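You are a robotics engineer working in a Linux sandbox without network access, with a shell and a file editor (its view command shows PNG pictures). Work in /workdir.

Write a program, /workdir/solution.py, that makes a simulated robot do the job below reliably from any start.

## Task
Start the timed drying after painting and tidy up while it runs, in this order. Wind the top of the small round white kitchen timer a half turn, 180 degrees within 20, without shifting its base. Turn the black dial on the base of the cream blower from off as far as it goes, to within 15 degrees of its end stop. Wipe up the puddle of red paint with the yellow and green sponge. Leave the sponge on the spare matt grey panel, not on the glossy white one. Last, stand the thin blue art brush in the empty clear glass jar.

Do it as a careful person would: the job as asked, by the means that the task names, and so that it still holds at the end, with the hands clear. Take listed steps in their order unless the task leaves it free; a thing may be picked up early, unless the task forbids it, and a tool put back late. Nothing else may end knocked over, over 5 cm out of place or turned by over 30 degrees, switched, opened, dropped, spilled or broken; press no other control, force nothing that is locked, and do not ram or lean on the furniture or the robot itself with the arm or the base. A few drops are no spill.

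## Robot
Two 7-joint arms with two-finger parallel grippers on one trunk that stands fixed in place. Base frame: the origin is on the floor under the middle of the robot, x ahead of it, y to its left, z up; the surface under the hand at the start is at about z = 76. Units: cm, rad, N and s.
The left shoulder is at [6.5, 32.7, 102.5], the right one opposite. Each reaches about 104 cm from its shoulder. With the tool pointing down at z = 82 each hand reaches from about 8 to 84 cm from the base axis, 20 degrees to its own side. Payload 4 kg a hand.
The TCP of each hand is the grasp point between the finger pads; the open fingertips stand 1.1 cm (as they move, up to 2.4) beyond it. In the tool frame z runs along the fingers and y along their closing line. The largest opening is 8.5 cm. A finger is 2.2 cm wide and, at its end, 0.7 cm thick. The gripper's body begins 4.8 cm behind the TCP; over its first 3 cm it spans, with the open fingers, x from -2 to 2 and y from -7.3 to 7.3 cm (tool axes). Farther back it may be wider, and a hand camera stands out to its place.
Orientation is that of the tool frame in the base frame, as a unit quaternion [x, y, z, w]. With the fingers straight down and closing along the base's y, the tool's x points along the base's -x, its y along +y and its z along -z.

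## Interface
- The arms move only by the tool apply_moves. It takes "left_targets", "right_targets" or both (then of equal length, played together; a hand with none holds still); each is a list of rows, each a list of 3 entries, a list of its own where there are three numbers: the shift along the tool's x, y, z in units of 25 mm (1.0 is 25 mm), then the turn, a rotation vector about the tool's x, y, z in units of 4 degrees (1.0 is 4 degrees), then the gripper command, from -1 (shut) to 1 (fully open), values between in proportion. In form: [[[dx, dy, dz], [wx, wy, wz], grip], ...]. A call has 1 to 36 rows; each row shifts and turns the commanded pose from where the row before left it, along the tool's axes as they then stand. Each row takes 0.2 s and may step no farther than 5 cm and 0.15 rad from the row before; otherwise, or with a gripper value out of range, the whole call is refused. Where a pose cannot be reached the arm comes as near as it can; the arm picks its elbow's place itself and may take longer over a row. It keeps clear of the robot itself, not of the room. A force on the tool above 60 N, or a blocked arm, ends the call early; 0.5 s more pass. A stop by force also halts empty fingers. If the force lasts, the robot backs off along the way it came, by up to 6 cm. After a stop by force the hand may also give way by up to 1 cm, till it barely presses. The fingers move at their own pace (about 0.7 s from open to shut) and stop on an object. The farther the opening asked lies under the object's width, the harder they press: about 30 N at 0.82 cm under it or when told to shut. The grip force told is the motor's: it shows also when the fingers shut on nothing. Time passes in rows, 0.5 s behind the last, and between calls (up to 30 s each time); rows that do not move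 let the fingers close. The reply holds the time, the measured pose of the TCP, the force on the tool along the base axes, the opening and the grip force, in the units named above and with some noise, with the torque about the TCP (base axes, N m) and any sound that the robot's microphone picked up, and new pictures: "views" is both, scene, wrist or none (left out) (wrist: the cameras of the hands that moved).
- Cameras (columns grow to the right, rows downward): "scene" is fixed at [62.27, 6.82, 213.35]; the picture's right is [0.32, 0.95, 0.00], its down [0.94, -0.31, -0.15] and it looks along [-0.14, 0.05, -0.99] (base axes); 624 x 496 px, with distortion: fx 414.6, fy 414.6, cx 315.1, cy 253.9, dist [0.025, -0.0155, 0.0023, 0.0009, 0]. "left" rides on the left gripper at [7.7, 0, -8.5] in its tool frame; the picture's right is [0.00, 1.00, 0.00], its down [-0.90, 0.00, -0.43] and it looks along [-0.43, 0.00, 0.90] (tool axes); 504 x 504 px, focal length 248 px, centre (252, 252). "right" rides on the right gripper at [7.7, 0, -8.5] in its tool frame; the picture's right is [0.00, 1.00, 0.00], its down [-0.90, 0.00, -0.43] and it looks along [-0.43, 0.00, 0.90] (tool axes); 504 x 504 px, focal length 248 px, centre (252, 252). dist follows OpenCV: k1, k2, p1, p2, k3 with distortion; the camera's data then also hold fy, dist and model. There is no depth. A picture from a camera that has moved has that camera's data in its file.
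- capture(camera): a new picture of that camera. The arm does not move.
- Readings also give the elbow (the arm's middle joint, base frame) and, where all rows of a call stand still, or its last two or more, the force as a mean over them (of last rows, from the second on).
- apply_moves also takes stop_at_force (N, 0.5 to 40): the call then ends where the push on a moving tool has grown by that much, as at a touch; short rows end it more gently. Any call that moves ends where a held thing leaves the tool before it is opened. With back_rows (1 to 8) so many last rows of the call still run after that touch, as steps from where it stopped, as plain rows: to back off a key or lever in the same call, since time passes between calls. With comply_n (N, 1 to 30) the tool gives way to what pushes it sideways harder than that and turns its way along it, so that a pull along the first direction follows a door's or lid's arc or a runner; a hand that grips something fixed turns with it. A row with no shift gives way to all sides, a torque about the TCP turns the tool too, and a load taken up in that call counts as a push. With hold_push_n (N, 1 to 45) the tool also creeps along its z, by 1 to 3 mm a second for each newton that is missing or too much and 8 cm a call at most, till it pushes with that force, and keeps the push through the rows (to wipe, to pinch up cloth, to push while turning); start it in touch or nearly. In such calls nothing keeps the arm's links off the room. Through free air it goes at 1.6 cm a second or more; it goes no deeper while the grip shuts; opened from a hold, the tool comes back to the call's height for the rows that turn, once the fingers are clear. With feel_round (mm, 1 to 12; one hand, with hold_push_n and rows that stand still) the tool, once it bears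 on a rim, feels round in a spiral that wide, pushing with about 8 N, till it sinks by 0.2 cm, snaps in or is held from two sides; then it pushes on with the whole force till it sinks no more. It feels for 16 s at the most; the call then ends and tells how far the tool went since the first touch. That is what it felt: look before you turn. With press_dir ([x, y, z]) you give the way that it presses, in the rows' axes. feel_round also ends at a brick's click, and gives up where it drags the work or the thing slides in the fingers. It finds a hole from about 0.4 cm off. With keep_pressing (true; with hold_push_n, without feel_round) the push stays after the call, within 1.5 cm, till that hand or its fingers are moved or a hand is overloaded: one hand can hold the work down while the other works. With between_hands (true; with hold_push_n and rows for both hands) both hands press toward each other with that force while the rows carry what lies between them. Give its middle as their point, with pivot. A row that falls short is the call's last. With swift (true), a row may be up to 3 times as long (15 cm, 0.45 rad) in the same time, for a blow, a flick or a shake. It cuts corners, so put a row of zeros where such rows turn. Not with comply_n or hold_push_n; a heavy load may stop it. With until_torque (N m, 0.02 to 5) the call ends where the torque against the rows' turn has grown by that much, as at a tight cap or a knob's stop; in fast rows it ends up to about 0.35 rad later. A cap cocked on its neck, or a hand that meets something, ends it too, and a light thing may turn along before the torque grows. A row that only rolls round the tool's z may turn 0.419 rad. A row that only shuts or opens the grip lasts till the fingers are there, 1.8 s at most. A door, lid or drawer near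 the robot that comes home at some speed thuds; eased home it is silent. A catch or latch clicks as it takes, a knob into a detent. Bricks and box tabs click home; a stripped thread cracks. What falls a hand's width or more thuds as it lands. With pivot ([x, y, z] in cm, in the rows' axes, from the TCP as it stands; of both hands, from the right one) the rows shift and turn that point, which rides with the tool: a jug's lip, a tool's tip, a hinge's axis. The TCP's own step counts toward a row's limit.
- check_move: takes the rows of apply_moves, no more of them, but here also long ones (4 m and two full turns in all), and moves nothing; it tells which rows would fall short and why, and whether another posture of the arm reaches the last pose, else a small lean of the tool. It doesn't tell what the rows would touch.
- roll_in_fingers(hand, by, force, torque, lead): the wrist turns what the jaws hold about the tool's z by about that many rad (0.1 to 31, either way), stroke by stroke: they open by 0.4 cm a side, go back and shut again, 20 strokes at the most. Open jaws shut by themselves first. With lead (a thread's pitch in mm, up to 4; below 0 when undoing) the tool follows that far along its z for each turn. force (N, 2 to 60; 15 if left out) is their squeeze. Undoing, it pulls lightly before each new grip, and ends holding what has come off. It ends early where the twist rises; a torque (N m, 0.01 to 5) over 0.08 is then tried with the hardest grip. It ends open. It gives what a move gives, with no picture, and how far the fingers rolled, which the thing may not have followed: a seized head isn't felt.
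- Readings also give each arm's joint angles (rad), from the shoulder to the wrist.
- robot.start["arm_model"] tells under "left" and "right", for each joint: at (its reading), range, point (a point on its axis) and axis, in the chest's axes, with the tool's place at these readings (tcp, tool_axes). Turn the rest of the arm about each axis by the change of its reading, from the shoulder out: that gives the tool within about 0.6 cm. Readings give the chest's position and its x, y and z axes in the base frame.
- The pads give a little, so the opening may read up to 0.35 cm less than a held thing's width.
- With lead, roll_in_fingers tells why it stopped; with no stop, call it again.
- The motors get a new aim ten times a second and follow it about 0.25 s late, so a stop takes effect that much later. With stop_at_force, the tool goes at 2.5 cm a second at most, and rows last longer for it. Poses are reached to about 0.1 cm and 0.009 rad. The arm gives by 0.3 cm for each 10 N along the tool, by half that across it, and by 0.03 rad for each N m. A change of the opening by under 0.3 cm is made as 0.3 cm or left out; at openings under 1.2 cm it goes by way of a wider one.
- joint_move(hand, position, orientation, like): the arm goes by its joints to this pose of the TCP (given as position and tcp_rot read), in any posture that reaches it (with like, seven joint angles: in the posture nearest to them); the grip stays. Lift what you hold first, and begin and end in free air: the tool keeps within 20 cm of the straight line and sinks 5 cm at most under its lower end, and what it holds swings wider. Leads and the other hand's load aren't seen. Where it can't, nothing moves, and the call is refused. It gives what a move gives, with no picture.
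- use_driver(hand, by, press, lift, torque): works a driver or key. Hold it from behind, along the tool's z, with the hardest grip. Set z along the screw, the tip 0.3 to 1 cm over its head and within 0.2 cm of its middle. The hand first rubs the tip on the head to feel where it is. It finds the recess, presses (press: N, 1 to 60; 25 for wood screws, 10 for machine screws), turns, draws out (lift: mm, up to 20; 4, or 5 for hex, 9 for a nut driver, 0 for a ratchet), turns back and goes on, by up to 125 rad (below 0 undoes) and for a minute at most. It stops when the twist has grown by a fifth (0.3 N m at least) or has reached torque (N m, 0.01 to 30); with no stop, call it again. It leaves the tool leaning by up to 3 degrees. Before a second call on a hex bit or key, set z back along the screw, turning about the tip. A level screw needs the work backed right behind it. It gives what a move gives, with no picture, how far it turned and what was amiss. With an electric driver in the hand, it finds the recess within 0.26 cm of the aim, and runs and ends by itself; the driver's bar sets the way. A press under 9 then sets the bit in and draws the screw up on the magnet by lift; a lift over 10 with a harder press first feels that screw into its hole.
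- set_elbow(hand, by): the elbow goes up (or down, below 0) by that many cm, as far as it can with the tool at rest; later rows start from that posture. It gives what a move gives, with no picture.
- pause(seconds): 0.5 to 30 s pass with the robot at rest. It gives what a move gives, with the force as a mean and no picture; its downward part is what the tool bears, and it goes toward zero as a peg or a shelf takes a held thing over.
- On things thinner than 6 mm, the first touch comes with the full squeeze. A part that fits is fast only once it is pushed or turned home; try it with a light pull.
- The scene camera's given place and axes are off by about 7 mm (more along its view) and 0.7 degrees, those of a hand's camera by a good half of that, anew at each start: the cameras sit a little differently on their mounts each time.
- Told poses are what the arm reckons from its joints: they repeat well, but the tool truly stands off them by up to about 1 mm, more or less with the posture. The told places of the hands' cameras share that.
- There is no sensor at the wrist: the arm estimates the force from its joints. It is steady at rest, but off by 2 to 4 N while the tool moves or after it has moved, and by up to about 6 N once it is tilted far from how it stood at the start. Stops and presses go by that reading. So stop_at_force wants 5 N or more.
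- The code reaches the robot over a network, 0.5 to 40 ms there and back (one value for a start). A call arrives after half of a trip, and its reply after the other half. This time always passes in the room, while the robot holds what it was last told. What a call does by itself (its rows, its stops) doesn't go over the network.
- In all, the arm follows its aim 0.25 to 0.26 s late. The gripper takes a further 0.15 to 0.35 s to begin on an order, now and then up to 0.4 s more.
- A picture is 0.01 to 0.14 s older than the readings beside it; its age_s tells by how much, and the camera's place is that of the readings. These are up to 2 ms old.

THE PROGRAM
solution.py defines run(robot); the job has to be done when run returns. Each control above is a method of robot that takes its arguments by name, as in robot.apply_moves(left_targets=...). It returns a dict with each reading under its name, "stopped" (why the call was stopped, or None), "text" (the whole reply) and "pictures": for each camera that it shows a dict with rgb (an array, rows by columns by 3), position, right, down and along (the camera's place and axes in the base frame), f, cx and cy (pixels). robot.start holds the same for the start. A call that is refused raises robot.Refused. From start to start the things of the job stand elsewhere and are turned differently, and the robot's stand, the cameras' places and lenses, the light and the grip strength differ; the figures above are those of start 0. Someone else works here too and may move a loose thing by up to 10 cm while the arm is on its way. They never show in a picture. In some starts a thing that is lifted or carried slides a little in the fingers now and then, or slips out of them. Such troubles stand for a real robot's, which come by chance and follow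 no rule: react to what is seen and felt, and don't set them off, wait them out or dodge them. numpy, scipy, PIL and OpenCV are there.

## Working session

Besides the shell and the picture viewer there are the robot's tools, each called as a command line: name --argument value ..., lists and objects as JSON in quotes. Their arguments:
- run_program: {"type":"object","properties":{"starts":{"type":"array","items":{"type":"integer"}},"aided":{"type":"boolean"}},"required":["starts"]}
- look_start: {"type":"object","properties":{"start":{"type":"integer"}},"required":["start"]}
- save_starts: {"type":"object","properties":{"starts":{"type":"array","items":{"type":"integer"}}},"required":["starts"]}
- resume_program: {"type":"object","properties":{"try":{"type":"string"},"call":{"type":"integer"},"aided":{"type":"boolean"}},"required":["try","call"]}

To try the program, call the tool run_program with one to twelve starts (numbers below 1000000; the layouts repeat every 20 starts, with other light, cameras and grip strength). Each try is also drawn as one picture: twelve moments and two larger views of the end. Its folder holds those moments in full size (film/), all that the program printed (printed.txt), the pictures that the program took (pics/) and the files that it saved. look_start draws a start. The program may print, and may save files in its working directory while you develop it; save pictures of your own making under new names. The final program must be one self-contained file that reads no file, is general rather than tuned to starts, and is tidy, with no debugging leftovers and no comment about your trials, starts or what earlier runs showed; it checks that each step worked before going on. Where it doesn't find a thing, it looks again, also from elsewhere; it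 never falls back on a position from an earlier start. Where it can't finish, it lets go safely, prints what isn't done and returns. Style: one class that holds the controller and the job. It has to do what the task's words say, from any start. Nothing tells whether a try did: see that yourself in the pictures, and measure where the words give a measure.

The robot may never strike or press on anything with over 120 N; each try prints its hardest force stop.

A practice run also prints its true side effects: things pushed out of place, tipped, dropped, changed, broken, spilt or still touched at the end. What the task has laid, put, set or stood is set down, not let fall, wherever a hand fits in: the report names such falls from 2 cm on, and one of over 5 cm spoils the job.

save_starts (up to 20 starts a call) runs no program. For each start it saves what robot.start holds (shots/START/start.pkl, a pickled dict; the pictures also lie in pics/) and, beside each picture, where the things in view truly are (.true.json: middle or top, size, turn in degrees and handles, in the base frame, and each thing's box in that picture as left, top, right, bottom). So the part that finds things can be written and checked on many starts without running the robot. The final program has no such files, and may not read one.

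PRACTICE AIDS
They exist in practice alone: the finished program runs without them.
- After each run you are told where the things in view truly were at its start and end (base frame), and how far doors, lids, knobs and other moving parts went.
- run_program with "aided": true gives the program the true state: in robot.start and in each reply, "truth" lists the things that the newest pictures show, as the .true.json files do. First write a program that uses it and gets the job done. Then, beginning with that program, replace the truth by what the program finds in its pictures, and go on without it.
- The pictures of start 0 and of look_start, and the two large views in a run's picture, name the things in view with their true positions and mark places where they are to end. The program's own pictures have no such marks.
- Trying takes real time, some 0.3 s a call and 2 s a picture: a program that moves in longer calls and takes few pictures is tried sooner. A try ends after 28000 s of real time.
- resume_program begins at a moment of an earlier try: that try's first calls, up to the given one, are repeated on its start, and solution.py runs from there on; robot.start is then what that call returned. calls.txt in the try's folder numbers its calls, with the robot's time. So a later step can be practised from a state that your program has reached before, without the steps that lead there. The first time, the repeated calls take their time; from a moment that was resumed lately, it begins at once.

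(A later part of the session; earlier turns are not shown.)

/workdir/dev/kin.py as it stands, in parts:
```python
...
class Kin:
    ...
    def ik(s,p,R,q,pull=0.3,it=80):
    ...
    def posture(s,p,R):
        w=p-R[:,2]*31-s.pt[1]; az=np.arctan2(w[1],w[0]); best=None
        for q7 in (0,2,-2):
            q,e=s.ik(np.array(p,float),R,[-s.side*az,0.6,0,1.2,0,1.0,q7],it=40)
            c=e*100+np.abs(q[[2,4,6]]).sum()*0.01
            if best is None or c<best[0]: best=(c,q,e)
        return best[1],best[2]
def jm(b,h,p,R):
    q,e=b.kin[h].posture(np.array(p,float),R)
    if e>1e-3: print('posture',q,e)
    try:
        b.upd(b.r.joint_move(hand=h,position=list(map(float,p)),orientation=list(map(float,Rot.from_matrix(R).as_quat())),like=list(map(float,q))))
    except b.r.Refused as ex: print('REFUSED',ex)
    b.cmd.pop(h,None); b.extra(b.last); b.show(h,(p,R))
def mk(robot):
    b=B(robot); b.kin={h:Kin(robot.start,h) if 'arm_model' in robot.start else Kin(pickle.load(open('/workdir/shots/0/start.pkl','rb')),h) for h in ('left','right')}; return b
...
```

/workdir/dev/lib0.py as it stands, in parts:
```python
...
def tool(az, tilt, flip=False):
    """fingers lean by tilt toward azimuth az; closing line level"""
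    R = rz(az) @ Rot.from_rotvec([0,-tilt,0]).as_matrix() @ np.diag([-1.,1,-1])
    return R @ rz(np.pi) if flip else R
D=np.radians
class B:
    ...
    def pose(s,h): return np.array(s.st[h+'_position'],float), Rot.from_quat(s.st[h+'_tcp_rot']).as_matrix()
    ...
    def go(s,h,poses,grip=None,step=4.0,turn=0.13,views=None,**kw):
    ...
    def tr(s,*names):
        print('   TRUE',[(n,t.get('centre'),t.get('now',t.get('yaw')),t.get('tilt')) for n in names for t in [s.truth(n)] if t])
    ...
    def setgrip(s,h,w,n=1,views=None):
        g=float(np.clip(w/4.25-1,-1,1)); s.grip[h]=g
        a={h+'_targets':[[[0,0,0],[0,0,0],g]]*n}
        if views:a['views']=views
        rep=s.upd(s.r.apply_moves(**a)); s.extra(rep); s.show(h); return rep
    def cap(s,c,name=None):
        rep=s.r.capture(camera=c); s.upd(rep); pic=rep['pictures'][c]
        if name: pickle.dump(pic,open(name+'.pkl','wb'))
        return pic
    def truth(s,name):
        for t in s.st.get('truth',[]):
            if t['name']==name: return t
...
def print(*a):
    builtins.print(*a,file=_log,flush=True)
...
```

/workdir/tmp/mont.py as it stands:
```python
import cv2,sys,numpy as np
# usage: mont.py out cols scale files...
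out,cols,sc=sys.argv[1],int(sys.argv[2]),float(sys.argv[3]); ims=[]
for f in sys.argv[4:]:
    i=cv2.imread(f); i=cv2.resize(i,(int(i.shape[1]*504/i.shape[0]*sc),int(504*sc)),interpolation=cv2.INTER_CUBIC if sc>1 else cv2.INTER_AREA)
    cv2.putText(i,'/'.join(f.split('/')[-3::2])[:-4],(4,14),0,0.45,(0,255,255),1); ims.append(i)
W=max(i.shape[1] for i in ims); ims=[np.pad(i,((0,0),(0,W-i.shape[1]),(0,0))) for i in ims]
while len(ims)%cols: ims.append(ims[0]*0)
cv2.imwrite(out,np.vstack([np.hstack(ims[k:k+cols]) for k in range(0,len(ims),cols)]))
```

```bash
cd /workdir && d=runs/005_start0; sed -e 's/ z=\[[^]]*\]//; s/ q=.*//; s/ T=\[[^]]*\]//' $d/log.txt | cut -c1-130 | head -48;  ls $d/pics/*.png | xargs -n1 basename | tr '\n' ' '; python3 tmp/mont.py tmp/v.png 4 0.9 $(ls $d/pics/*_right.png | sed -n '2,4p;8,19p')
```

```text
t=7.0 left p=[ 34.95  45.02 112.01] err [ 0.05 -0.02 -0.01] 0.1 F=[-0.2, 1.4, -0.3] w=8.52 gf=0.0
t=17.2 right p=[ 34.97  -0.03 100.02] err [ 0.03  0.03 -0.02] 0.3 F=[-0.9, 0.3, -0.2] w=8.52 gf=0.1
puddle [39.44  5.46 76.  ] [35.3   0.48 76.  ] [42.94 10.21 76.  ]
t=18.9 right p=[ 39.1  -13.47  87.55] err [ 0.   -0.03  0.05] 0.3 F=[0.7, -0.2, -0.9] w=8.52 gf=0.1
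t=20.1 right p=[ 39.24 -13.42  78.54] err [-0.14 -0.08  0.06] 0.2 F=[0.6, 0.8, 0.9] w=8.52 gf=0.2
t=21.4 right p=[ 39.2  -13.43  78.63]  F=[0.5, -0.4, 2.7] w=5.68 gf=4.3
t=23.3 right p=[ 39.21 -13.41  78.65]  F=[0.2, -0.3, 3.8] w=5.2 gf=6.2
t=25.4 right p=[ 39.25 -13.36  78.73]  F=[-0.3, -0.8, 3.0] w=4.72 gf=5.7
t=26.9 right p=[ 39.24 -13.37  78.77]  F=[-0.2, -0.6, 4.9] w=4.24 gf=8.8
t=27.8 right p=[ 39.17 -13.49  84.61] err [-0.07 -0.01 -0.01] 0.4 F=[0.5, 0.3, -1.2] w=4.2 gf=7.4
   TRUE [('sponge', [39.1, -13.5, 83.1], None, None)]
t=29.2 right p=[39.52 -1.47 83.52] err [-0.08 -0.07  0.08] 0.4 F=[0.6, 1.1, 1.2] w=4.2 gf=7.4
t=30.1 right p=[39.53 -1.43 79.14] err [-0.09 -0.11 -0.04] 0.3 F=[0.1, 0.3, 2.7] w=4.2 gf=7.8
t=30.8 right p=[39.54 -1.45 78.9 ] err [-0.1  -0.09 -0.1 ] 0.3 F=[0.3, 0.6, 4.5] w=4.2 gf=8.1
   TRUE [('sponge', [39.5, -1.5, 77.6], None, None)]
t=31.5 right p=[39.56 -1.41 78.75] err [-0.12 -0.13 -0.25] 0.4 F=[-0.8, -0.2, 6.7] w=4.24 gf=8.9
   TRUE [('sponge', [39.5, -1.5, 77.6], None, None)]
t=32.2 right p=[39.57 -1.41 78.61] err [-0.13 -0.13 -0.41] 0.4 F=[-0.2, -1.2, 9.2] w=4.28 gf=9.9
   TRUE [('sponge', [39.5, -1.5, 77.6], None, None)]
t=33.0 right p=[39.6  -1.4  78.51] err [-0.16 -0.14 -0.61] 0.4 F=[-1.2, -1.5, 12.8] w=4.32 gf=11.1
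   TRUE [('sponge', [39.5, -1.5, 77.6], None, None)]
t=33.7 right p=[39.64 -1.41 78.42] err [-0.2  -0.13 -0.82] 0.4 F=[-1.4, -1.5, 17.6] w=4.36 gf=11.9
   TRUE [('sponge', [39.5, -1.5, 77.6], None, None)]
t=34.4 right p=[39.55 -1.43 78.53] err [-0.11 -0.11 -0.33] 0.4 F=[0.7, 0.5, 7.7] w=4.28 gf=9.5
t=36.9 right p=[39.67 12.37 78.57] err [-0.23  0.09 -0.37] 0.5 F=[-0.6, -5.0, 6.9] w=4.24 gf=9.3
   TRUE [('sponge', [39.6, 12.2, 77.6], None, None)]
t=39.2 right p=[31.48 -6.6  98.03] err [-0.04  0.06 -0.03] 0.6 F=[-0.2, 2.3, -0.5] w=4.2 gf=7.5
   TRUE [('sponge', [31.4, -6.6, 96.5], None, None)]
t=41.3 right p=[39.59 12.69 78.62] err [-0.15 -0.23 -0.42] 0.4 F=[-2.3, -1.0, 7.6] w=4.24 gf=9.3
t=43.9 right p=[39.68 -1.11 78.57] err [-0.24 -0.43 -0.37] 0.8 F=[-1.2, 4.6, 5.6] w=4.24 gf=8.9
   TRUE [('sponge', [39.6, -1.0, 77.6], None, None)]
t=45.6 right p=[31.43 -6.52 97.96] err [ 0.01 -0.02  0.04] 0.4 F=[1.1, 0.9, -0.1] w=4.2 gf=7.6
   TRUE [('sponge', [31.4, -6.6, 96.4], None, None)]
t=47.3 right p=[39.62 -1.4  78.54] err [-0.18 -0.14 -0.34] 0.4 F=[-0.7, -1.2, 8.7] w=4.28 gf=9.4
t=49.8 right p=[39.72 12.46 78.52] err [-0.28 -0.   -0.32] 0.5 F=[1.2, -3.9, 8.2] w=4.24 gf=9.3
   TRUE [('sponge', [39.7, 12.3, 77.6], None, None)]
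t=52.1 right p=[31.46 -6.54 98.01] err [-0.02 -0.   -0.01] 0.3 F=[0.6, 1.1, -1.2] w=4.2 gf=6.8
   TRUE [('sponge', [31.4, -6.6, 96.5], None, None)]
t=54.3 right p=[39.58 12.67 78.59] err [-0.14 -0.21 -0.39] 0.5 F=[-0.8, 0.0, 7.2] w=4.24 gf=9.7
t=58.3 right p=[ 28.09 -42.55  85.66] err [ 0.01 -0.05  0.14] 0.4 F=[-0.5, 1.6, -0.6] w=4.2 gf=7.1
t=59.3 right p=[ 28.1  -42.5   80.61] err [ 0.   -0.1   0.19] 0.2 F=[0.3, 1.3, 0.6] w=4.2 gf=7.5
   TEXT stopped in row 6 (right hand): the force on the tool changed by as much as was asked; the commanded pose now lies on the r
STOP stopped in row 6 (right hand): the force on the tool changed by as much as was asked; the commanded pose now lies on the row'
t=60.9 right p=[ 28.13 -42.51  79.66] err [-0.03 -0.09 -1.36] 0.4 F=[-0.7, 1.6, 2.4] w=4.2 gf=8.4
   TRUE [('sponge', [28.1, -42.6, 78.4], None, None)]
t=62.2 right p=[ 28.13 -42.52  79.63]  F=[-0.1, 0.9, -0.7] w=8.0 gf=0.1
t=63.7 right p=[ 28.08 -42.61  96.83] err [ 0.02  0.01 -0.03] 0.2 F=[0.8, 1.0, 0.6] w=8.0 gf=0.0
   TRUE [('sponge', [28.1, -42.5, 78.4], None, None)]
000_left.png 000_right.png 000_scene.png 005_right.png 006_right.png 007_right.png 008_right.png 009_right.png 011_right.png 012_right.png 013_right.png 014_right.png 024_right.png 025_right.png 025_scene.png 027_right.png 028_right.png 028_scene.png 030_right.png 031_right.png 031_scene.png 033_right.png 036_right.png 038_right.png 038_scene.png 
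```

View /workdir/tmp/v.png

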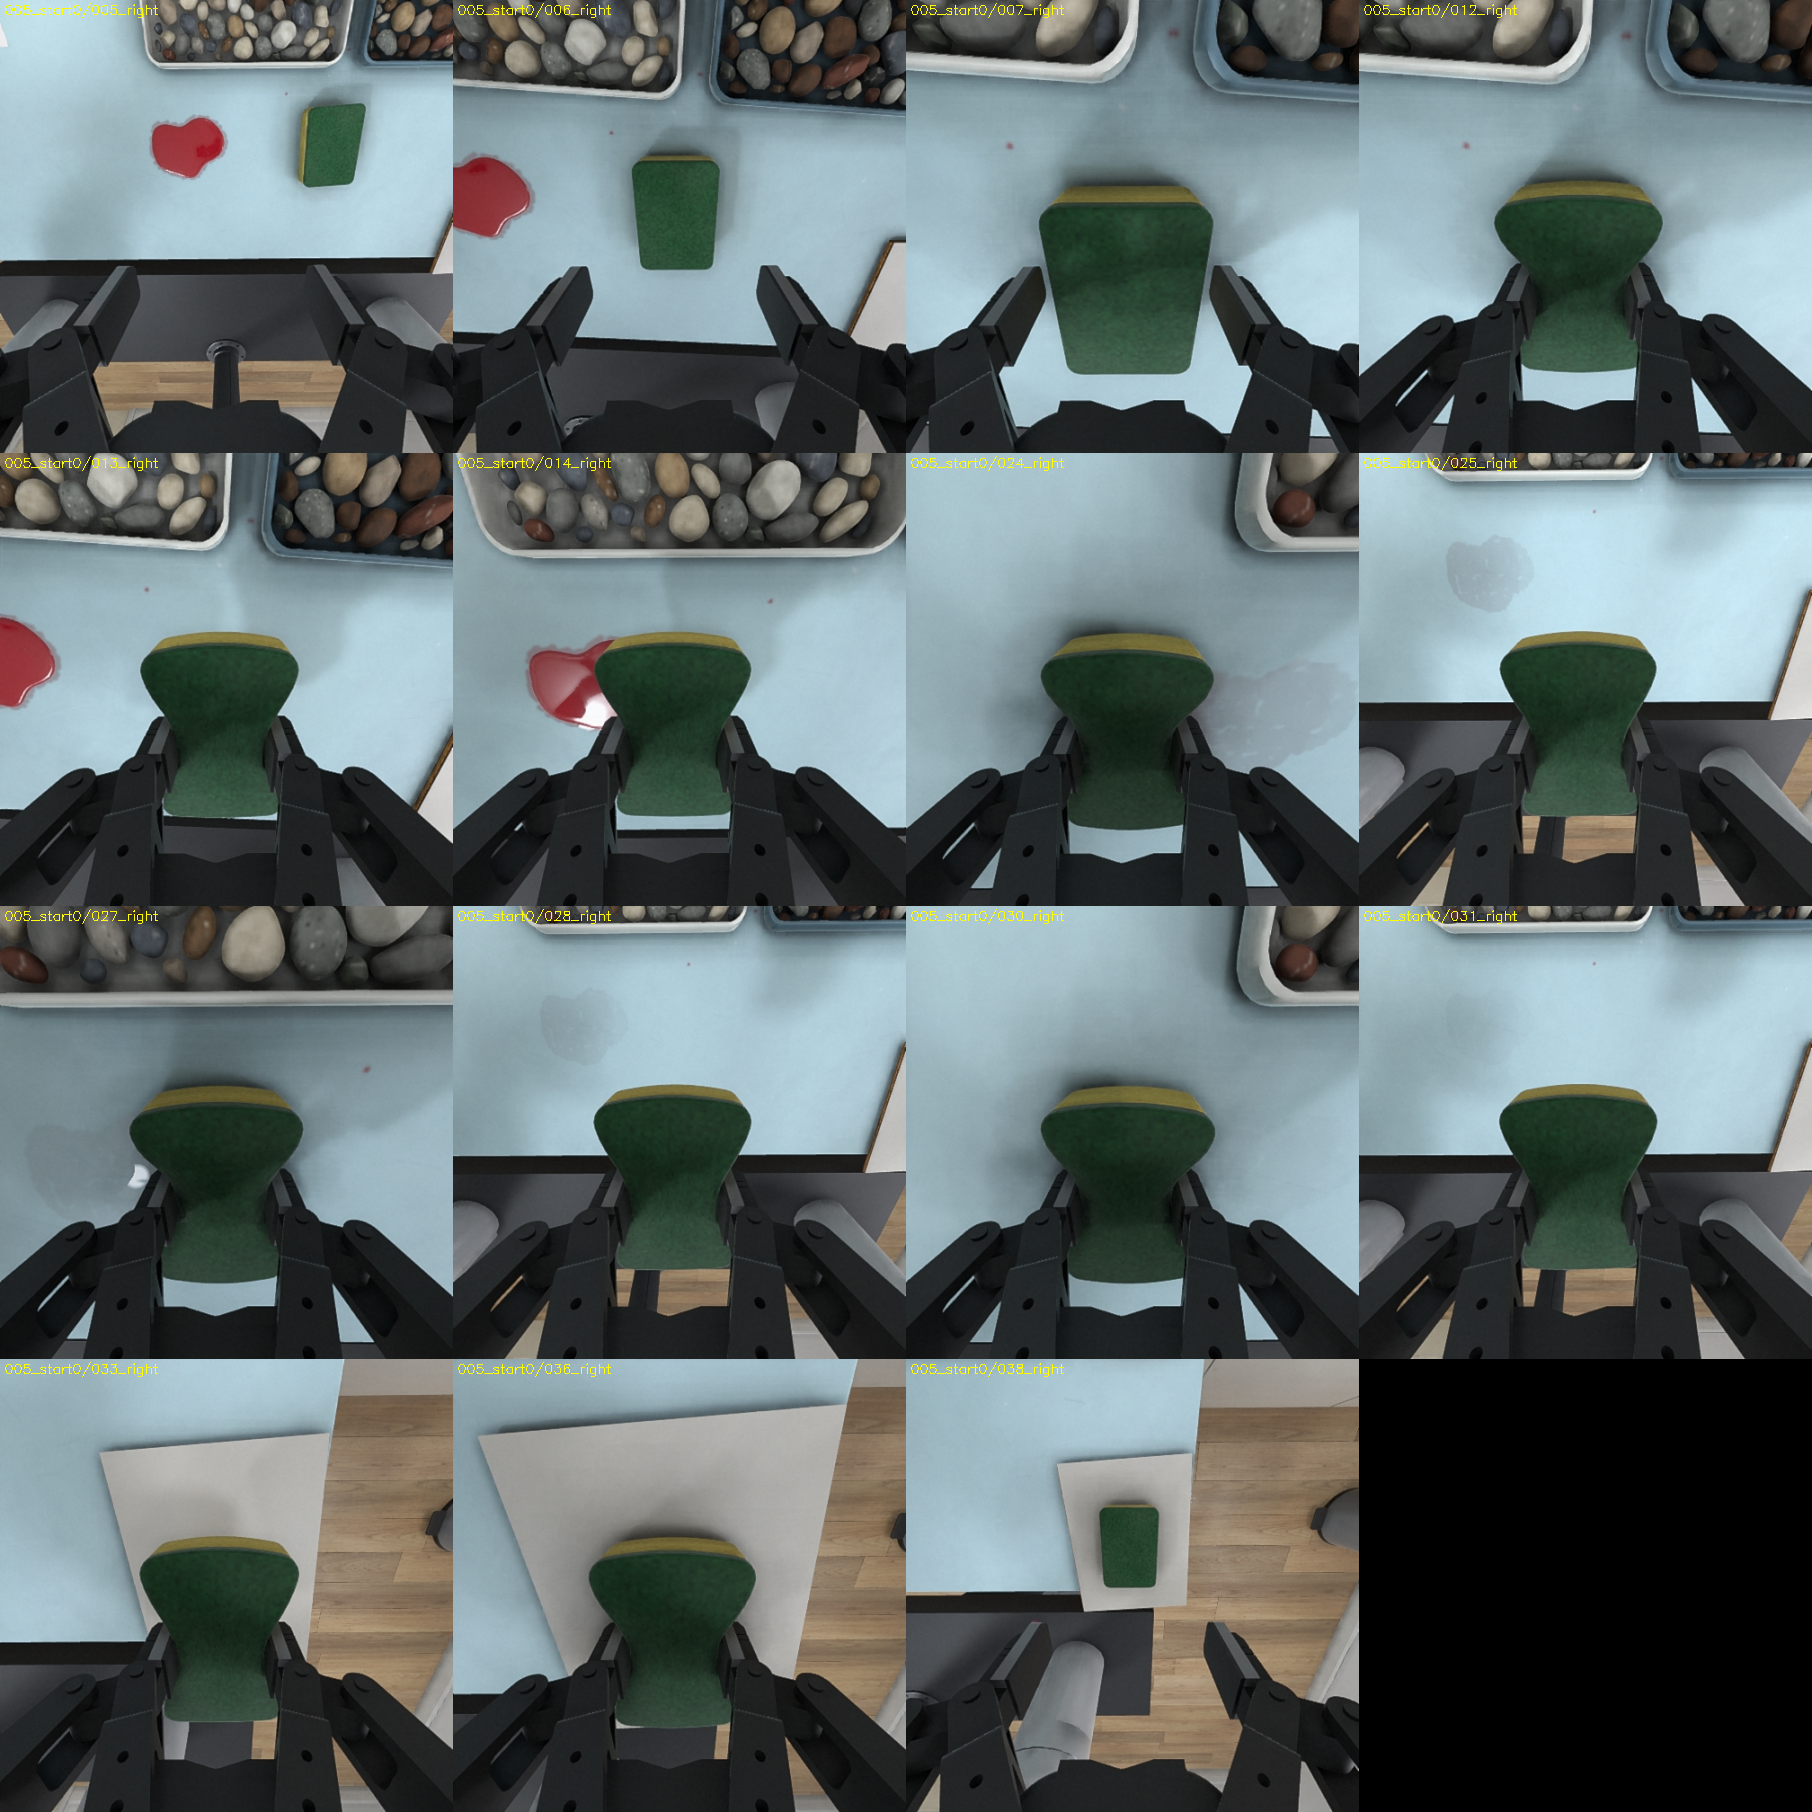

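```bash
cd /workdir && grep TEXT runs/005_start0/log.txt | cut -c1-400; python3 - <<'E'
s=open('dev/lib0.py').read()
s=s.replace("if name: pickle.dump(pic,open(name+'.pkl','wb'))","if name: pickle.dump(dict(pic=pic,cam=c,pose=s.pose(c) if c!='scene' else None,truth=[t for t in rep.get('truth',[]) if 'pebble' not in t['name']],width=rep.get(c+'_gripper_width')),open(name+'.pkl','wb'))")
open('dev/lib0.py','w').write(s)
E
cat > dev/e1.py <<'E'
def inhand(b,h):
    t=b.truth('art brush'); p,R=b.pose(h)
    if t: print('   INHAND',R.T@(np.array(t['centre'])-p),t['yaw'],t['tilt'],t['foot_top_z'],'toolx az/el',np.degrees(np.arctan2(R[1,0],R[0,0])).round(),np.degrees(np.arcsin(R[2,0])).round())
def run(robot):
    b=mk(robot)
    T=np.array(b.truth('dial')['centre']); K=np.array(b.truth('blower dial')['centre'])
    F=tool(0,0,True)
    jm(b,'right',(42,-36,112),F); b.cap('right','homeR')
    jm(b,'left',(42,36,112),F); b.cap('left','homeL')
    jm(b,'left',(56,10,110),tool(0,D(25),True)); b.cap('left','far')
    sh=b.kin['left'].pt[1]
    az=np.arctan2(T[1]-sh[1],T[0]-sh[0])
    jm(b,'left',T+(-2,0,11),tool(az,D(25),True)); b.cap('left','timer')
    az=np.arctan2(K[1]-sh[1],K[0]-sh[0]); u=np.array([np.cos(az),np.sin(az),0])
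    jm(b,'left',K-5*u+(0,0,8),tool(az,D(50),True)); b.cap('left','knob')
    b.go('left',[(K-20*u+(0,0,18),tool(az,D(35),True))])
    jm(b,'left',(42,36,112),F)
    jm(b,'right',(45,-8,108),F); b.cap('right','mid')
    S=np.array(b.truth('sponge')['centre']); P=np.array(b.truth('bare panel')['top'])
    b.go('right',[(S+(0,0,14),F)]); b.cap('right','sponge')
    b.go('right',[(P+(2,0,20),F)]); b.cap('right','panel')
    jm(b,'right',(42,-36,112),F)
    h='left'
    J=np.array(b.truth('rinsing jar')['centre'])
    jm(b,h,J+(0,0,19),F); b.cap(h,'jar')
    for k in range(2):
        t=b.truth('art brush'); C=np.array(t['centre']); yaw=D(t['yaw']); a=np.array([np.cos(yaw),np.sin(yaw),0])
        G=C+2.75*a; R=tool(yaw,0,True)
        jm(b,h,G+(0,0,16),R); b.cap(h,'brush%d'%k)
        if np.linalg.norm(np.array(b.truth('art brush')['centre'])-C)<0.3: break
        print('MOVED',C,b.truth('art brush'))
    b.setgrip(h,3.5); G[2]=78.4
    b.go(h,[(G+(0,0,2),R),(G,R)],step=2); b.cap(h,'brushlow'); inhand(b,h)
    b.setgrip(h,0); b.cap(h,'brushgrip'); inhand(b,h)
    b.go(h,[(G+(0,0,18),R)]); b.cap(h,'brushup'); inhand(b,h)
    J=np.array(b.truth('rinsing jar')['centre']); th=D(22); best=None
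    for az in np.arange(-np.pi,np.pi,D(20)):
        e=np.array([np.cos(az),np.sin(az),0]); Q=tool(az,np.pi/2-th,True)
        foot=np.r_[J[:2],76.9]-1.8*e; end=foot-Q@np.array([-14,0,1.95]); pre=end+Q[:,0]*12
        q,err=b.kin[h].posture(pre,Q); q2,err2=b.kin[h].ik(end,Q,q,pull=0,it=30)
        m=min((b.kin[h].hi-np.maximum(q,q2)).min(),(np.minimum(q,q2)-b.kin[h].lo).min(),abs(q[5]),abs(q2[5]),0.6)
        c=100*(err+err2)-m+0.05*np.abs(q-b.st[h+'_joint angles']).sum()
        if best is None or c<best[0]: best=(c,az,Q,pre,end,m)
    c,az,Q,pre,end,m=best; print('az',np.degrees(az),m)
    jm(b,h,pre,Q); b.cap(h,'pre'); b.cap('scene'); inhand(b,h); b.tr('rinsing jar')
    b.go(h,[(end+Q[:,0]*0.8,Q)],step=2); b.cap('scene')
    b.go(h,[(end-Q[:,0]*1.5,Q)],step=0.3,stop_at_force=5); b.cap(h,'in'); inhand(b,h); b.tr('rinsing jar')
    b.setgrip(h,4,3)
    p=b.pose(h)[0]
    b.go(h,[(p-Q[:,2]*10,Q)]); b.cap(h,'after'); inhand(b,h); b.tr('rinsing jar')
    b.go(h,[(p-Q[:,2]*10+(0,0,12),Q)]); b.setgrip(h,8.5); jm(b,h,(42,36,112),F); b.cap(h,'end'); inhand(b,h)
E
cat dev/lib0.py dev/kin.py dev/e1.py > solution.py
```

```text
   TEXT stopped in row 6 (right hand): the force on the tool changed by as much as was asked; the commanded pose now lies on the row's line, as far along as the tool got
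```

run_program --starts '[1,2,3,4,5,7]' --aided true

```text
start 1: the program ran to its end; ended at 74 s after 44 calls; force stops 0; side effects: sponge was laid on the spill, not wiped over it; picture: runs/006_start1/film.png
truly, at the start (base frame, cm): dial middle [72.1, 17.5, 80.8], turned to 0.0 degrees (shut 0.0, open 355.0); blower dial middle [91.8, 10.9, 81.3], turned to -0.0 degrees (shut 0.0, open 100.0); sponge middle [36.5, -5.8, 77.6]; bare panel top [32.2, -34.1, 76.8], turned -138.0 degrees; art brush middle [30.8, 50.6, 76.5], turned -91.0 degrees; rinsing jar middle [40.5, 36.3, 80.7], turned 165.0 degrees; large long pebble middle [49.5, -5.8, 76.8], turned -49.0 degrees; large long pebble middle [49.2, -3.1, 76.8], turned 97.0 degrees; round pebble middle [50.6, -4.9, 76.7], turned -37.0 degrees; large angular pebble middle [50.8, -1.7, 77.0], turned 99.0 degrees; small veined angular pebble middle [49.8, -11.4, 76.8], turned 37.0 degrees; angular pebble middle [52.3, -5.7, 76.8], turned 97.0 degrees; large veined round pebble middle [52.3, -3.6, 76.9], turned 54.0 degrees; large speckled angular pebble middle [50.0, -13.4, 77.0], turned 53.0 degrees; speckled round pebble middle [49.7, 0.4, 76.8], turned -159.0 degrees; small angular pebble middle [51.2, -11.5, 76.7], turned -151.0 degrees
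truly, at the end (base frame, cm): dial middle [72.1, 17.5, 80.8], turned to 0.0 degrees (shut 0.0, open 355.0); blower dial middle [91.8, 10.9, 81.3], turned to -0.0 degrees (shut 0.0, open 100.0); sponge middle [36.5, -5.8, 77.6]; bare panel top [32.2, -34.1, 76.8], turned -138.0 degrees; art brush middle [40.1, 33.4, 85.9], turned -98.0 degrees; rinsing jar middle [40.5, 36.3, 80.7], turned 165.0 degrees; round pebble middle [49.4, -29.8, 76.7], turned 66.0 degrees; small long pebble middle [50.7, -30.6, 76.6], turned -165.0 degrees; round pebble middle [49.4, -28.0, 76.7], turned -12.0 degrees; veined angular pebble middle [50.9, -29.0, 76.9], turned 114.0 degrees; bare panel middle [32.2, -34.1, 76.4], turned -136.0 degrees; round pebble middle [52.3, -30.0, 76.8], turned 47.0 degrees; angular pebble middle [50.8, -26.8, 76.9], turned -129.0 degrees; small veined chipped pebble middle [49.3, -26.3, 76.6], turned 115.0 degrees; angular pebble middle [52.2, -28.6, 76.8], turned -104.0 degrees; veined round pebble middle [54.1, -29.6, 77.0], turned -78.0 degrees
truly, parts that move: dial turns from 0 (shut) to 355 (open) degrees: 0 at the start, 0 to 0 on the way, 0 at the end; blower dial turns from 0 (shut) to 100 (open) degrees: -0 at the start, -0 to -0 on the way, -0 at the end; blower fan turns from 0 (shut) to 360 (open) degrees: -0 at the start, -0 to -0 on the way, -0 at the end

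start 2: the program ran to its end; ended at 74 s after 44 calls; force stops 0; side effects: sponge was laid on the spill, not wiped over it; picture: runs/006_start2/film.png
truly, at the start (base frame, cm): dial middle [70.5, -8.1, 80.8], turned to 0.0 degrees (shut 0.0, open 355.0); blower dial middle [91.8, 5.9, 81.3], turned to -0.0 degrees (shut 0.0, open 100.0); sponge middle [33.1, -8.4, 77.6]; bare panel top [30.2, -33.2, 76.8], turned -160.0 degrees; art brush middle [40.6, 63.9, 76.5], turned -33.0 degrees; rinsing jar middle [44.6, 18.2, 80.7], turned 107.0 degrees; large long pebble middle [49.5, -10.8, 76.8], turned -49.0 degrees; large long pebble middle [49.2, -8.1, 76.8], turned 97.0 degrees; small veined angular pebble middle [49.8, -16.4, 76.8], turned 37.0 degrees; small long pebble middle [48.9, -17.4, 76.6], turned -97.0 degrees; round pebble middle [50.6, -9.9, 76.7], turned -37.0 degrees; large speckled angular pebble middle [50.0, -18.4, 77.0], turned 53.0 degrees; small angular pebble middle [51.2, -16.5, 76.7], turned -151.0 degrees; large angular pebble middle [50.8, -6.7, 77.0], turned 99.0 degrees; angular pebble middle [52.3, -10.7, 76.8], turned 97.0 degrees; large veined round pebble middle [52.3, -8.6, 76.9], turned 54.0 degrees
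truly, at the end (base frame, cm): dial middle [70.5, -8.1, 80.8], turned to 0.0 degrees (shut 0.0, open 355.0); blower dial middle [91.8, 5.9, 81.3], turned to -0.0 degrees (shut 0.0, open 100.0); sponge middle [33.1, -8.4, 77.6]; bare panel top [30.2, -33.2, 76.8], turned -160.0 degrees; art brush middle [42.9, 15.8, 85.9], turned -120.0 degrees; rinsing jar middle [44.6, 18.2, 80.7], turned 107.0 degrees; round pebble middle [49.4, -34.8, 76.7], turned 66.0 degrees; round pebble middle [49.4, -33.0, 76.7], turned -12.0 degrees; veined angular pebble middle [50.9, -34.0, 76.9], turned 114.0 degrees; small veined chipped pebble middle [49.3, -31.3, 76.6], turned 115.0 degrees; small long pebble middle [50.7, -35.6, 76.6], turned -165.0 degrees; angular pebble middle [50.8, -31.8, 76.9], turned -129.0 degrees; round pebble middle [52.3, -35.0, 76.8], turned 47.0 degrees; long pebble middle [50.2, -29.9, 76.7], turned 79.0 degrees; round pebble middle [49.3, -28.6, 76.7], turned -23.0 degrees; angular pebble middle [52.2, -33.6, 76.8], turned -104.0 degrees
truly, parts that move: dial turns from 0 (shut) to 355 (open) degrees: 0 at the start, 0 to 0 on the way, 0 at the end; blower dial turns from 0 (shut) to 100 (open) degrees: -0 at the start, -0 to -0 on the way, -0 at the end; blower fan turns from 0 (shut) to 360 (open) degrees: -0 at the start, -0 to -0 on the way, -0 at the end

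start 3: the program ran to its end; ended at 74 s after 44 calls; force stops 0; side effects: sponge was laid on the spill, not wiped over it; picture: runs/006_start3/film.png
truly, at the start (base frame, cm): dial middle [71.0, -6.0, 80.8], turned to 0.0 degrees (shut 0.0, open 355.0); blower dial middle [91.8, 5.9, 81.3], turned to -0.0 degrees (shut 0.0, open 100.0); sponge middle [25.2, 10.1, 77.6]; bare panel top [33.1, -26.5, 76.8], turned 82.0 degrees; art brush middle [33.0, 36.1, 76.5], turned -22.0 degrees; rinsing jar middle [41.4, 22.8, 80.7], turned -12.0 degrees; measuring jug middle [73.0, -68.0, 98.2], turned -30.0 degrees; sorting dish middle [55.0, -43.5, 77.4], turned -90.0 degrees; paper sheet middle [65.0, 35.0, 76.0], its own corners [[50.2, 45.5, 76.0], [50.2, 24.5, 76.1], [79.9, 24.5, 76.1], [79.9, 45.5, 76.0]], 100% lying open; glued panel middle [65.7, 35.7, 76.4], turned -88.0 degrees; round pebble middle [49.4, -34.8, 76.7], turned 66.0 degrees; round pebble middle [52.3, -35.0, 76.8], turned 47.0 degrees; veined angular pebble middle [50.9, -34.0, 76.9], turned 114.0 degrees; small veined round pebble middle [55.6, -35.4, 76.7], turned -138.0 degrees; veined round pebble middle [54.1, -34.6, 77.0], turned -78.0 degrees; veined round pebble middle [49.1, 6.0, 76.7], turned 66.0 degrees
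truly, at the end (base frame, cm): dial middle [71.0, -6.0, 80.8], turned to 0.0 degrees (shut 0.0, open 355.0); blower dial middle [91.8, 5.9, 81.3], turned to -0.0 degrees (shut 0.0, open 100.0); sponge middle [25.2, 10.1, 77.6]; bare panel top [33.1, -26.5, 76.8], turned 82.0 degrees; art brush middle [30.6, 42.4, 76.5], turned -14.0 degrees; rinsing jar middle [41.4, 22.8, 80.7], turned -12.0 degrees; round pebble middle [49.4, -34.8, 76.7], turned 66.0 degrees; round pebble middle [49.4, -33.0, 76.7], turned -12.0 degrees; veined angular pebble middle [50.9, -34.0, 76.9], turned 114.0 degrees; small veined chipped pebble middle [49.3, -31.3, 76.6], turned 115.0 degrees; small long pebble middle [50.7, -35.6, 76.6], turned -165.0 degrees; angular pebble middle [50.8, -31.8, 76.9], turned -129.0 degrees; small round pebble middle [49.0, -29.8, 76.6], turned 35.0 degrees; round pebble middle [52.3, -35.0, 76.8], turned 47.0 degrees; long pebble middle [50.2, -29.9, 76.7], turned 79.0 degrees; round pebble middle [49.3, -28.6, 76.7], turned -23.0 degrees
truly, parts that move: dial turns from 0 (shut) to 355 (open) degrees: 0 at the start, 0 to 0 on the way, 0 at the end; blower dial turns from 0 (shut) to 100 (open) degrees: -0 at the start, -0 to -0 on the way, -0 at the end; blower fan turns from 0 (shut) to 360 (open) degrees: -0 at the start, -0 to -0 on the way, -0 at the end

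start 4: the program ran to its end; ended at 77 s after 44 calls; force stops 0; side effects: sponge was laid on the spill, not wiped over it; picture: runs/006_start4/film.png
truly, at the start (base frame, cm): dial middle [69.1, -12.0, 80.8], turned to 0.0 degrees (shut 0.0, open 355.0); blower dial middle [91.8, 0.9, 81.3], turned to -0.0 degrees (shut 0.0, open 100.0); sponge middle [36.5, -15.5, 77.6]; bare panel top [36.2, -37.8, 76.8], turned 169.0 degrees; art brush middle [29.1, 43.1, 76.5], turned 165.0 degrees; rinsing jar middle [38.1, 13.7, 80.7], turned 90.0 degrees; large long pebble middle [49.5, -15.8, 76.8], turned -49.0 degrees; large long pebble middle [49.2, -13.1, 76.8], turned 97.0 degrees; round pebble middle [50.6, -14.9, 76.7], turned -37.0 degrees; small veined angular pebble middle [49.8, -21.4, 76.8], turned 37.0 degrees; large angular pebble middle [50.7, -11.7, 77.0], turned 99.0 degrees; large speckled angular pebble middle [50.0, -23.4, 77.0], turned 53.0 degrees; angular pebble middle [52.3, -15.7, 76.8], turned 97.0 degrees; large veined round pebble middle [52.3, -13.6, 76.9], turned 54.0 degrees; speckled round pebble middle [49.7, -9.6, 76.8], turned -159.0 degrees; small angular pebble middle [51.2, -21.5, 76.7], turned -151.0 degrees
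truly, at the end (base frame, cm): dial middle [69.1, -12.0, 80.8], turned to 0.0 degrees (shut 0.0, open 355.0); blower dial middle [91.8, 0.9, 81.3], turned to -0.0 degrees (shut 0.0, open 100.0); sponge middle [36.5, -15.5, 77.6]; bare panel top [36.2, -37.8, 76.8], turned 169.0 degrees; art brush middle [44.6, 28.7, 76.5], turned 69.0 degrees; rinsing jar middle [37.6, 13.1, 80.7], turned 92.0 degrees; round pebble middle [49.3, -33.6, 76.7], turned -23.0 degrees; round pebble middle [49.4, -38.0, 76.7], turned -12.0 degrees; bare panel middle [36.2, -37.8, 76.4], turned 171.0 degrees; small veined chipped pebble middle [49.3, -36.3, 76.6], turned 115.0 degrees; round pebble middle [49.4, -39.8, 76.7], turned 66.0 degrees; long pebble middle [50.2, -34.9, 76.7], turned 79.0 degrees; angular pebble middle [50.8, -36.8, 76.9], turned -129.0 degrees; small veined angular pebble middle [49.0, -32.3, 76.6], turned 10.0 degrees; veined angular pebble middle [50.9, -39.0, 76.9], turned 114.0 degrees; veined angular pebble middle [52.0, -34.9, 77.0], turned 94.0 degrees
truly, parts that move: dial turns from 0 (shut) to 355 (open) degrees: 0 at the start, 0 to 0 on the way, 0 at the end; blower dial turns from 0 (shut) to 100 (open) degrees: -0 at the start, -0 to -0 on the way, -0 at the end; blower fan turns from 0 (shut) to 360 (open) degrees: -0 at the start, -0 to -0 on the way, -0 at the end

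start 5: the program ran to its end; ended at 77 s after 44 calls; force stops 0; side effects: sponge was laid on the spill, not wiped over it; picture: runs/006_start5/film.png
truly, at the start (base frame, cm): dial middle [75.7, -7.4, 80.8], turned to 0.0 degrees (shut 0.0, open 355.0); blower dial middle [91.8, 5.9, 81.3], turned to -0.0 degrees (shut 0.0, open 100.0); sponge middle [36.9, -10.2, 77.6]; bare panel top [35.1, -42.8, 76.8], turned -8.0 degrees; art brush middle [43.2, 60.0, 76.5], turned 77.0 degrees; rinsing jar middle [31.1, 23.0, 80.7], turned 34.0 degrees; large long pebble middle [49.5, -10.8, 76.8], turned -49.0 degrees; small veined angular pebble middle [49.8, -16.4, 76.8], turned 37.0 degrees; large speckled angular pebble middle [50.0, -18.4, 77.0], turned 53.0 degrees; small angular pebble middle [51.2, -16.5, 76.7], turned -151.0 degrees; large long pebble middle [49.2, -8.1, 76.8], turned 97.0 degrees; round pebble middle [50.6, -9.9, 76.7], turned -37.0 degrees; chipped pebble middle [50.1, -20.3, 76.8], turned -110.0 degrees; round pebble middle [52.2, -19.4, 77.0], turned -165.0 degrees; round pebble middle [49.6, -22.0, 76.8], turned 138.0 degrees; angular pebble middle [52.3, -10.7, 76.8], turned 97.0 degrees
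truly, at the end (base frame, cm): dial middle [75.7, -7.4, 80.8], turned to 0.0 degrees (shut 0.0, open 355.0); blower dial middle [91.8, 5.9, 81.3], turned to -0.0 degrees (shut 0.0, open 100.0); sponge middle [36.9, -10.2, 77.6]; bare panel top [35.1, -42.8, 76.8], turned -8.0 degrees; art brush middle [30.4, 25.8, 85.9], turned 100.0 degrees; rinsing jar middle [31.1, 23.0, 80.7], turned 34.0 degrees; round pebble middle [49.4, -34.8, 76.7], turned 66.0 degrees; round pebble middle [49.4, -33.0, 76.7], turned -12.0 degrees; veined angular pebble middle [50.9, -34.0, 76.9], turned 114.0 degrees; small veined chipped pebble middle [49.3, -31.3, 76.6], turned 115.0 degrees; angular pebble middle [50.8, -31.8, 76.9], turned -129.0 degrees; round pebble middle [52.3, -35.0, 76.8], turned 47.0 degrees; long pebble middle [50.2, -29.9, 76.7], turned 79.0 degrees; round pebble middle [49.3, -28.6, 76.7], turned -23.0 degrees; angular pebble middle [52.2, -33.6, 76.8], turned -104.0 degrees; bare panel middle [35.1, -42.8, 76.4], turned -6.0 degrees
truly, parts that move: dial turns from 0 (shut) to 355 (open) degrees: 0 at the start, 0 to 0 on the way, 0 at the end; blower dial turns from 0 (shut) to 100 (open) degrees: -0 at the start, -0 to -0 on the way, -0 at the end; blower fan turns from 0 (shut) to 360 (open) degrees: -0 at the start, -0 to -0 on the way, -0 at the end

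start 7: the program ran to its end; ended at 76 s after 44 calls; force stops 0; side effects: sponge was laid on the spill, not wiped over it; picture: runs/006_start7/film.png
truly, at the start (base frame, cm): dial middle [68.7, 21.9, 80.8], turned to 0.0 degrees (shut 0.0, open 355.0); blower dial middle [91.8, 10.9, 81.3], turned to -0.0 degrees (shut 0.0, open 100.0); sponge middle [38.6, -2.5, 77.6]; bare panel top [30.6, -27.5, 76.8], turned -134.0 degrees; art brush middle [40.2, 57.0, 76.5], turned 133.0 degrees; rinsing jar middle [25.5, 8.7, 80.7], turned 67.0 degrees; large long pebble middle [49.2, -3.1, 76.8], turned 97.0 degrees; large long pebble middle [49.5, -5.8, 76.8], turned -49.0 degrees; speckled round pebble middle [49.7, 0.4, 76.8], turned -159.0 degrees; large angular pebble middle [50.8, -1.7, 77.0], turned 99.0 degrees; round pebble middle [50.6, -4.9, 76.7], turned -37.0 degrees; round pebble middle [49.5, 2.6, 77.0], turned 125.0 degrees; large veined round pebble middle [52.3, -3.6, 76.9], turned 54.0 degrees; angular pebble middle [52.3, -5.7, 76.8], turned 97.0 degrees; large speckled angular pebble middle [50.0, -13.4, 77.0], turned 53.0 degrees; round pebble middle [51.8, 0.3, 76.8], turned -108.0 degrees
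truly, at the end (base frame, cm): dial middle [68.7, 21.9, 80.8], turned to 0.0 degrees (shut 0.0, open 355.0); blower dial middle [91.8, 10.9, 81.3], turned to -0.0 degrees (shut 0.0, open 100.0); sponge middle [38.6, -2.5, 77.6]; bare panel top [30.6, -27.5, 76.8], turned -134.0 degrees; art brush middle [26.6, 11.4, 85.9], turned 64.0 degrees; rinsing jar middle [25.5, 8.7, 80.7], turned 67.0 degrees; round pebble middle [49.4, -29.8, 76.7], turned 66.0 degrees; small long pebble middle [50.7, -30.6, 76.6], turned -165.0 degrees; round pebble middle [49.4, -28.0, 76.7], turned -12.0 degrees; veined angular pebble middle [50.9, -29.0, 76.9], turned 114.0 degrees; round pebble middle [52.3, -30.0, 76.8], turned 47.0 degrees; angular pebble middle [50.8, -26.8, 76.9], turned -129.0 degrees; small veined chipped pebble middle [49.3, -26.3, 76.6], turned 115.0 degrees; angular pebble middle [52.2, -28.6, 76.8], turned -104.0 degrees; veined round pebble middle [54.1, -29.6, 77.0], turned -78.0 degrees; sorting dish middle [55.0, -38.5, 77.4], turned -90.0 degrees
truly, parts that move: dial turns from 0 (shut) to 355 (open) degrees: 0 at the start, 0 to 0 on the way, 0 at the end; blower dial turns from 0 (shut) to 100 (open) degrees: -0 at the start, -0 to -0 on the way, -0 at the end; blower fan turns from 0 (shut) to 360 (open) degrees: -0 at the start, -0 to -0 on the way, -0 at the end
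```

```bash
cd /workdir; for s in 1 2 3 4 5 7; do echo == $s; grep -E "INHAND|MOVED|STOP|REF|post|^az|heard|gf=[1-9]" runs/006_start$s/log.txt | sed -e 's/ z=\[[^]]*\]//; s/ q=.*//; s/ T=\[[^]]*\]//; s/ err .*F=/ F=/' | cut -c1-110 | if [ $s = 3 -o $s = 4 ]; then cat; else grep -E "INHAND|MOVED|^az"| sed -n '3,7p'; fi; done
```

```text
== 1
   INHAND [-2.78 -0.04  1.92] -91.0 2 [93.9, 94.9] toolx az/el -91.0 -0.0
az -99.99999999999999 0.3611129747042545
   INHAND [-2.76  0.01  1.88] -99.0 68 [87.9, 109.1] toolx az/el -100.0 68.0
   INHAND [-2.74  0.02  1.86] -99.0 68 [76.4, 97.6] toolx az/el -100.0 68.0
   INHAND [-3.52 -0.16 12.99] -98.0 55 [76.4, 95.4] toolx az/el -100.0 68.0
== 2
   INHAND [-2.72 -0.1   2.82] -33.0 16 [90.0, 97.1] toolx az/el -33.0 0.0
az -119.99999999999999 0.42976371257648505
   INHAND [-2.81 -0.04  2.25] -118.0 70 [87.5, 109.0] toolx az/el -120.0 68.0
   INHAND [-2.71 -0.04  2.2 ] -119.0 69 [76.4, 97.8] toolx az/el -121.0 68.0
   INHAND [-3.71  0.38 12.96] -120.0 56 [76.3, 95.4] toolx az/el -120.0 68.0
== 3
   INHAND [-7.27 -5.01  1.87] -14.0 36 [75.8, 77.2] toolx az/el -22.0 -0.0
t=49.0 left p=[35.45 35.03 78.38]  F=[-0.7, 0.0, 0.2] w=0.0 gf=20.3
   INHAND [-7.27 -5.01  1.87] -14.0 36 [75.8, 77.2] toolx az/el -22.0 -0.0
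t=50.7 left p=[35.44 35.02 96.39] F=[-0.8, -1.2, -0.2] w=0.0 gf=20.4
   INHAND [-7.27 -5.05 19.88] -14.0 36 [75.8, 77.2] toolx az/el -22.0 0.0
az -119.99999999999999 0.3913752860646287
t=57.9 left p=[ 38.33  17.51 101.79] F=[-1.8, -2.4, 1.4] w=0.0 gf=19.9
   INHAND [-30.09  19.1   -6.98] -14.0 36 [75.8, 77.2] toolx az/el -120.0 68.0
t=59.6 left p=[40.42 21.18 91.32] F=[-2.1, -2.0, 3.6] w=0.0 gf=19.9
t=61.8 left p=[40.9  21.86 89.17] F=[-1.8, -2.2, 3.4] w=0.0 gf=20.5
   INHAND [-16.51  19.17  -6.96] -14.0 36 [75.8, 77.2] toolx az/el -120.0 68.0
   INHAND [-16.51  19.13   3.09] -14.0 36 [75.8, 77.2] toolx az/el -120.0 68.0
   INHAND [-11.39  -6.35  35.53] -14.0 36 [75.8, 77.2] toolx az/el -0.0 0.0
== 4
   INHAND [-2.85 -0.12  1.89] 165.0 0 [76.0, 77.0] toolx az/el 165.0 0.0
t=52.1 left p=[26.38 43.85 78.43]  F=[-0.6, -0.3, 1.5] w=0.92 gf=25.7
   INHAND [-2.83 -0.02  1.91] 165.0 1 [76.0, 77.0] toolx az/el 165.0 0.0
t=53.7 left p=[26.58 43.77 96.49] F=[0.6, -0.2, -0.6] w=0.92 gf=25.9
   INHAND [-2.82  0.05  2.37] 165.0 7 [92.3, 96.0] toolx az/el 165.0 0.0
az 60.000000000000036 0.377699985315159
t=60.1 left p=[ 41.11  18.99 101.7 ] F=[-0.7, 1.8, -1.1] w=0.92 gf=25.9
   INHAND [-2.62  0.    2.32] 60.0 75 [87.4, 109.3] toolx az/el 59.0 68.0
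t=61.9 left p=[39.08 15.35 91.34] F=[-0.4, 2.8, -0.8] w=0.92 gf=25.9
STOP stopped in row 4 (left hand): the force on the tool changed by as much as was asked; the commanded pose n
t=63.3 left p=[38.97 15.14 90.67] F=[0.5, 1.7, 0.8] w=0.92 gf=26.1
   INHAND [-2.51  0.05  2.75] 67.0 87 [76.0, 98.5] toolx az/el 60.0 68.0
   INHAND [-7.8  -1.93 28.82] 69.0 0 [76.0, 77.0] toolx az/el 60.0 68.0
   INHAND [ 2.56  7.22 35.5 ] 69.0 0 [76.0, 77.0] toolx az/el -0.0 0.0
== 5
   INHAND [-2.68  0.06  1.99] 77.0 1 [94.0, 95.0] toolx az/el 77.0 -0.0
az 100.00000000000004 0.2374127343249004
   INHAND [-2.79 -0.05  1.97] 99.0 68 [87.8, 109.0] toolx az/el 100.0 68.0
   INHAND [-2.75  0.    1.94] 99.0 68 [76.4, 97.6] toolx az/el 100.0 68.0
   INHAND [-3.57 -0.16 12.86] 100.0 55 [76.4, 95.5] toolx az/el 100.0 68.0
== 7
   INHAND [-2.69  0.02  1.94] 133.0 2 [94.0, 95.0] toolx az/el 133.0 0.0
az 60.000000000000036 0.30602035690524376
   INHAND [-2.65 -0.01  1.93] 61.0 68 [88.0, 109.2] toolx az/el 60.0 68.0
   INHAND [-2.67 -0.01  1.86] 60.0 67 [76.4, 97.5] toolx az/el 60.0 68.0
   INHAND [-3.43 -0.38 12.89] 64.0 56 [76.4, 95.4] toolx az/el 60.0 68.0
```

```bash
cd /workdir && cat > tmp/pk.py <<'E'
import cv2,sys,pickle,numpy as np
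out,cols,sc=sys.argv[1],int(sys.argv[2]),float(sys.argv[3]); ims=[]
for f in sys.argv[4:]:
    i=np.ascontiguousarray(pickle.load(open('runs/'+f+'.pkl','rb'))['pic']['rgb'][...,::-1]); i=cv2.resize(i,(int(i.shape[1]*504/i.shape[0]*sc),int(504*sc)),interpolation=cv2.INTER_CUBIC if sc>1 else cv2.INTER_AREA)
    cv2.putText(i,f,(4,14),0,0.45,(0,255,255),1); ims.append(i)
while len(ims)%cols: ims.append(ims[0]*0)
cv2.imwrite(out,np.vstack([np.hstack(ims[k:k+cols]) for k in range(0,len(ims),cols)]))
E
python3 tmp/pk.py tmp/v.png 4 0.95 006_start{2,4}/{brush0,brushlow,brushup,pre} 006_start1/{brushgrip,brushup,in,after}
```

```text
(no output)
```

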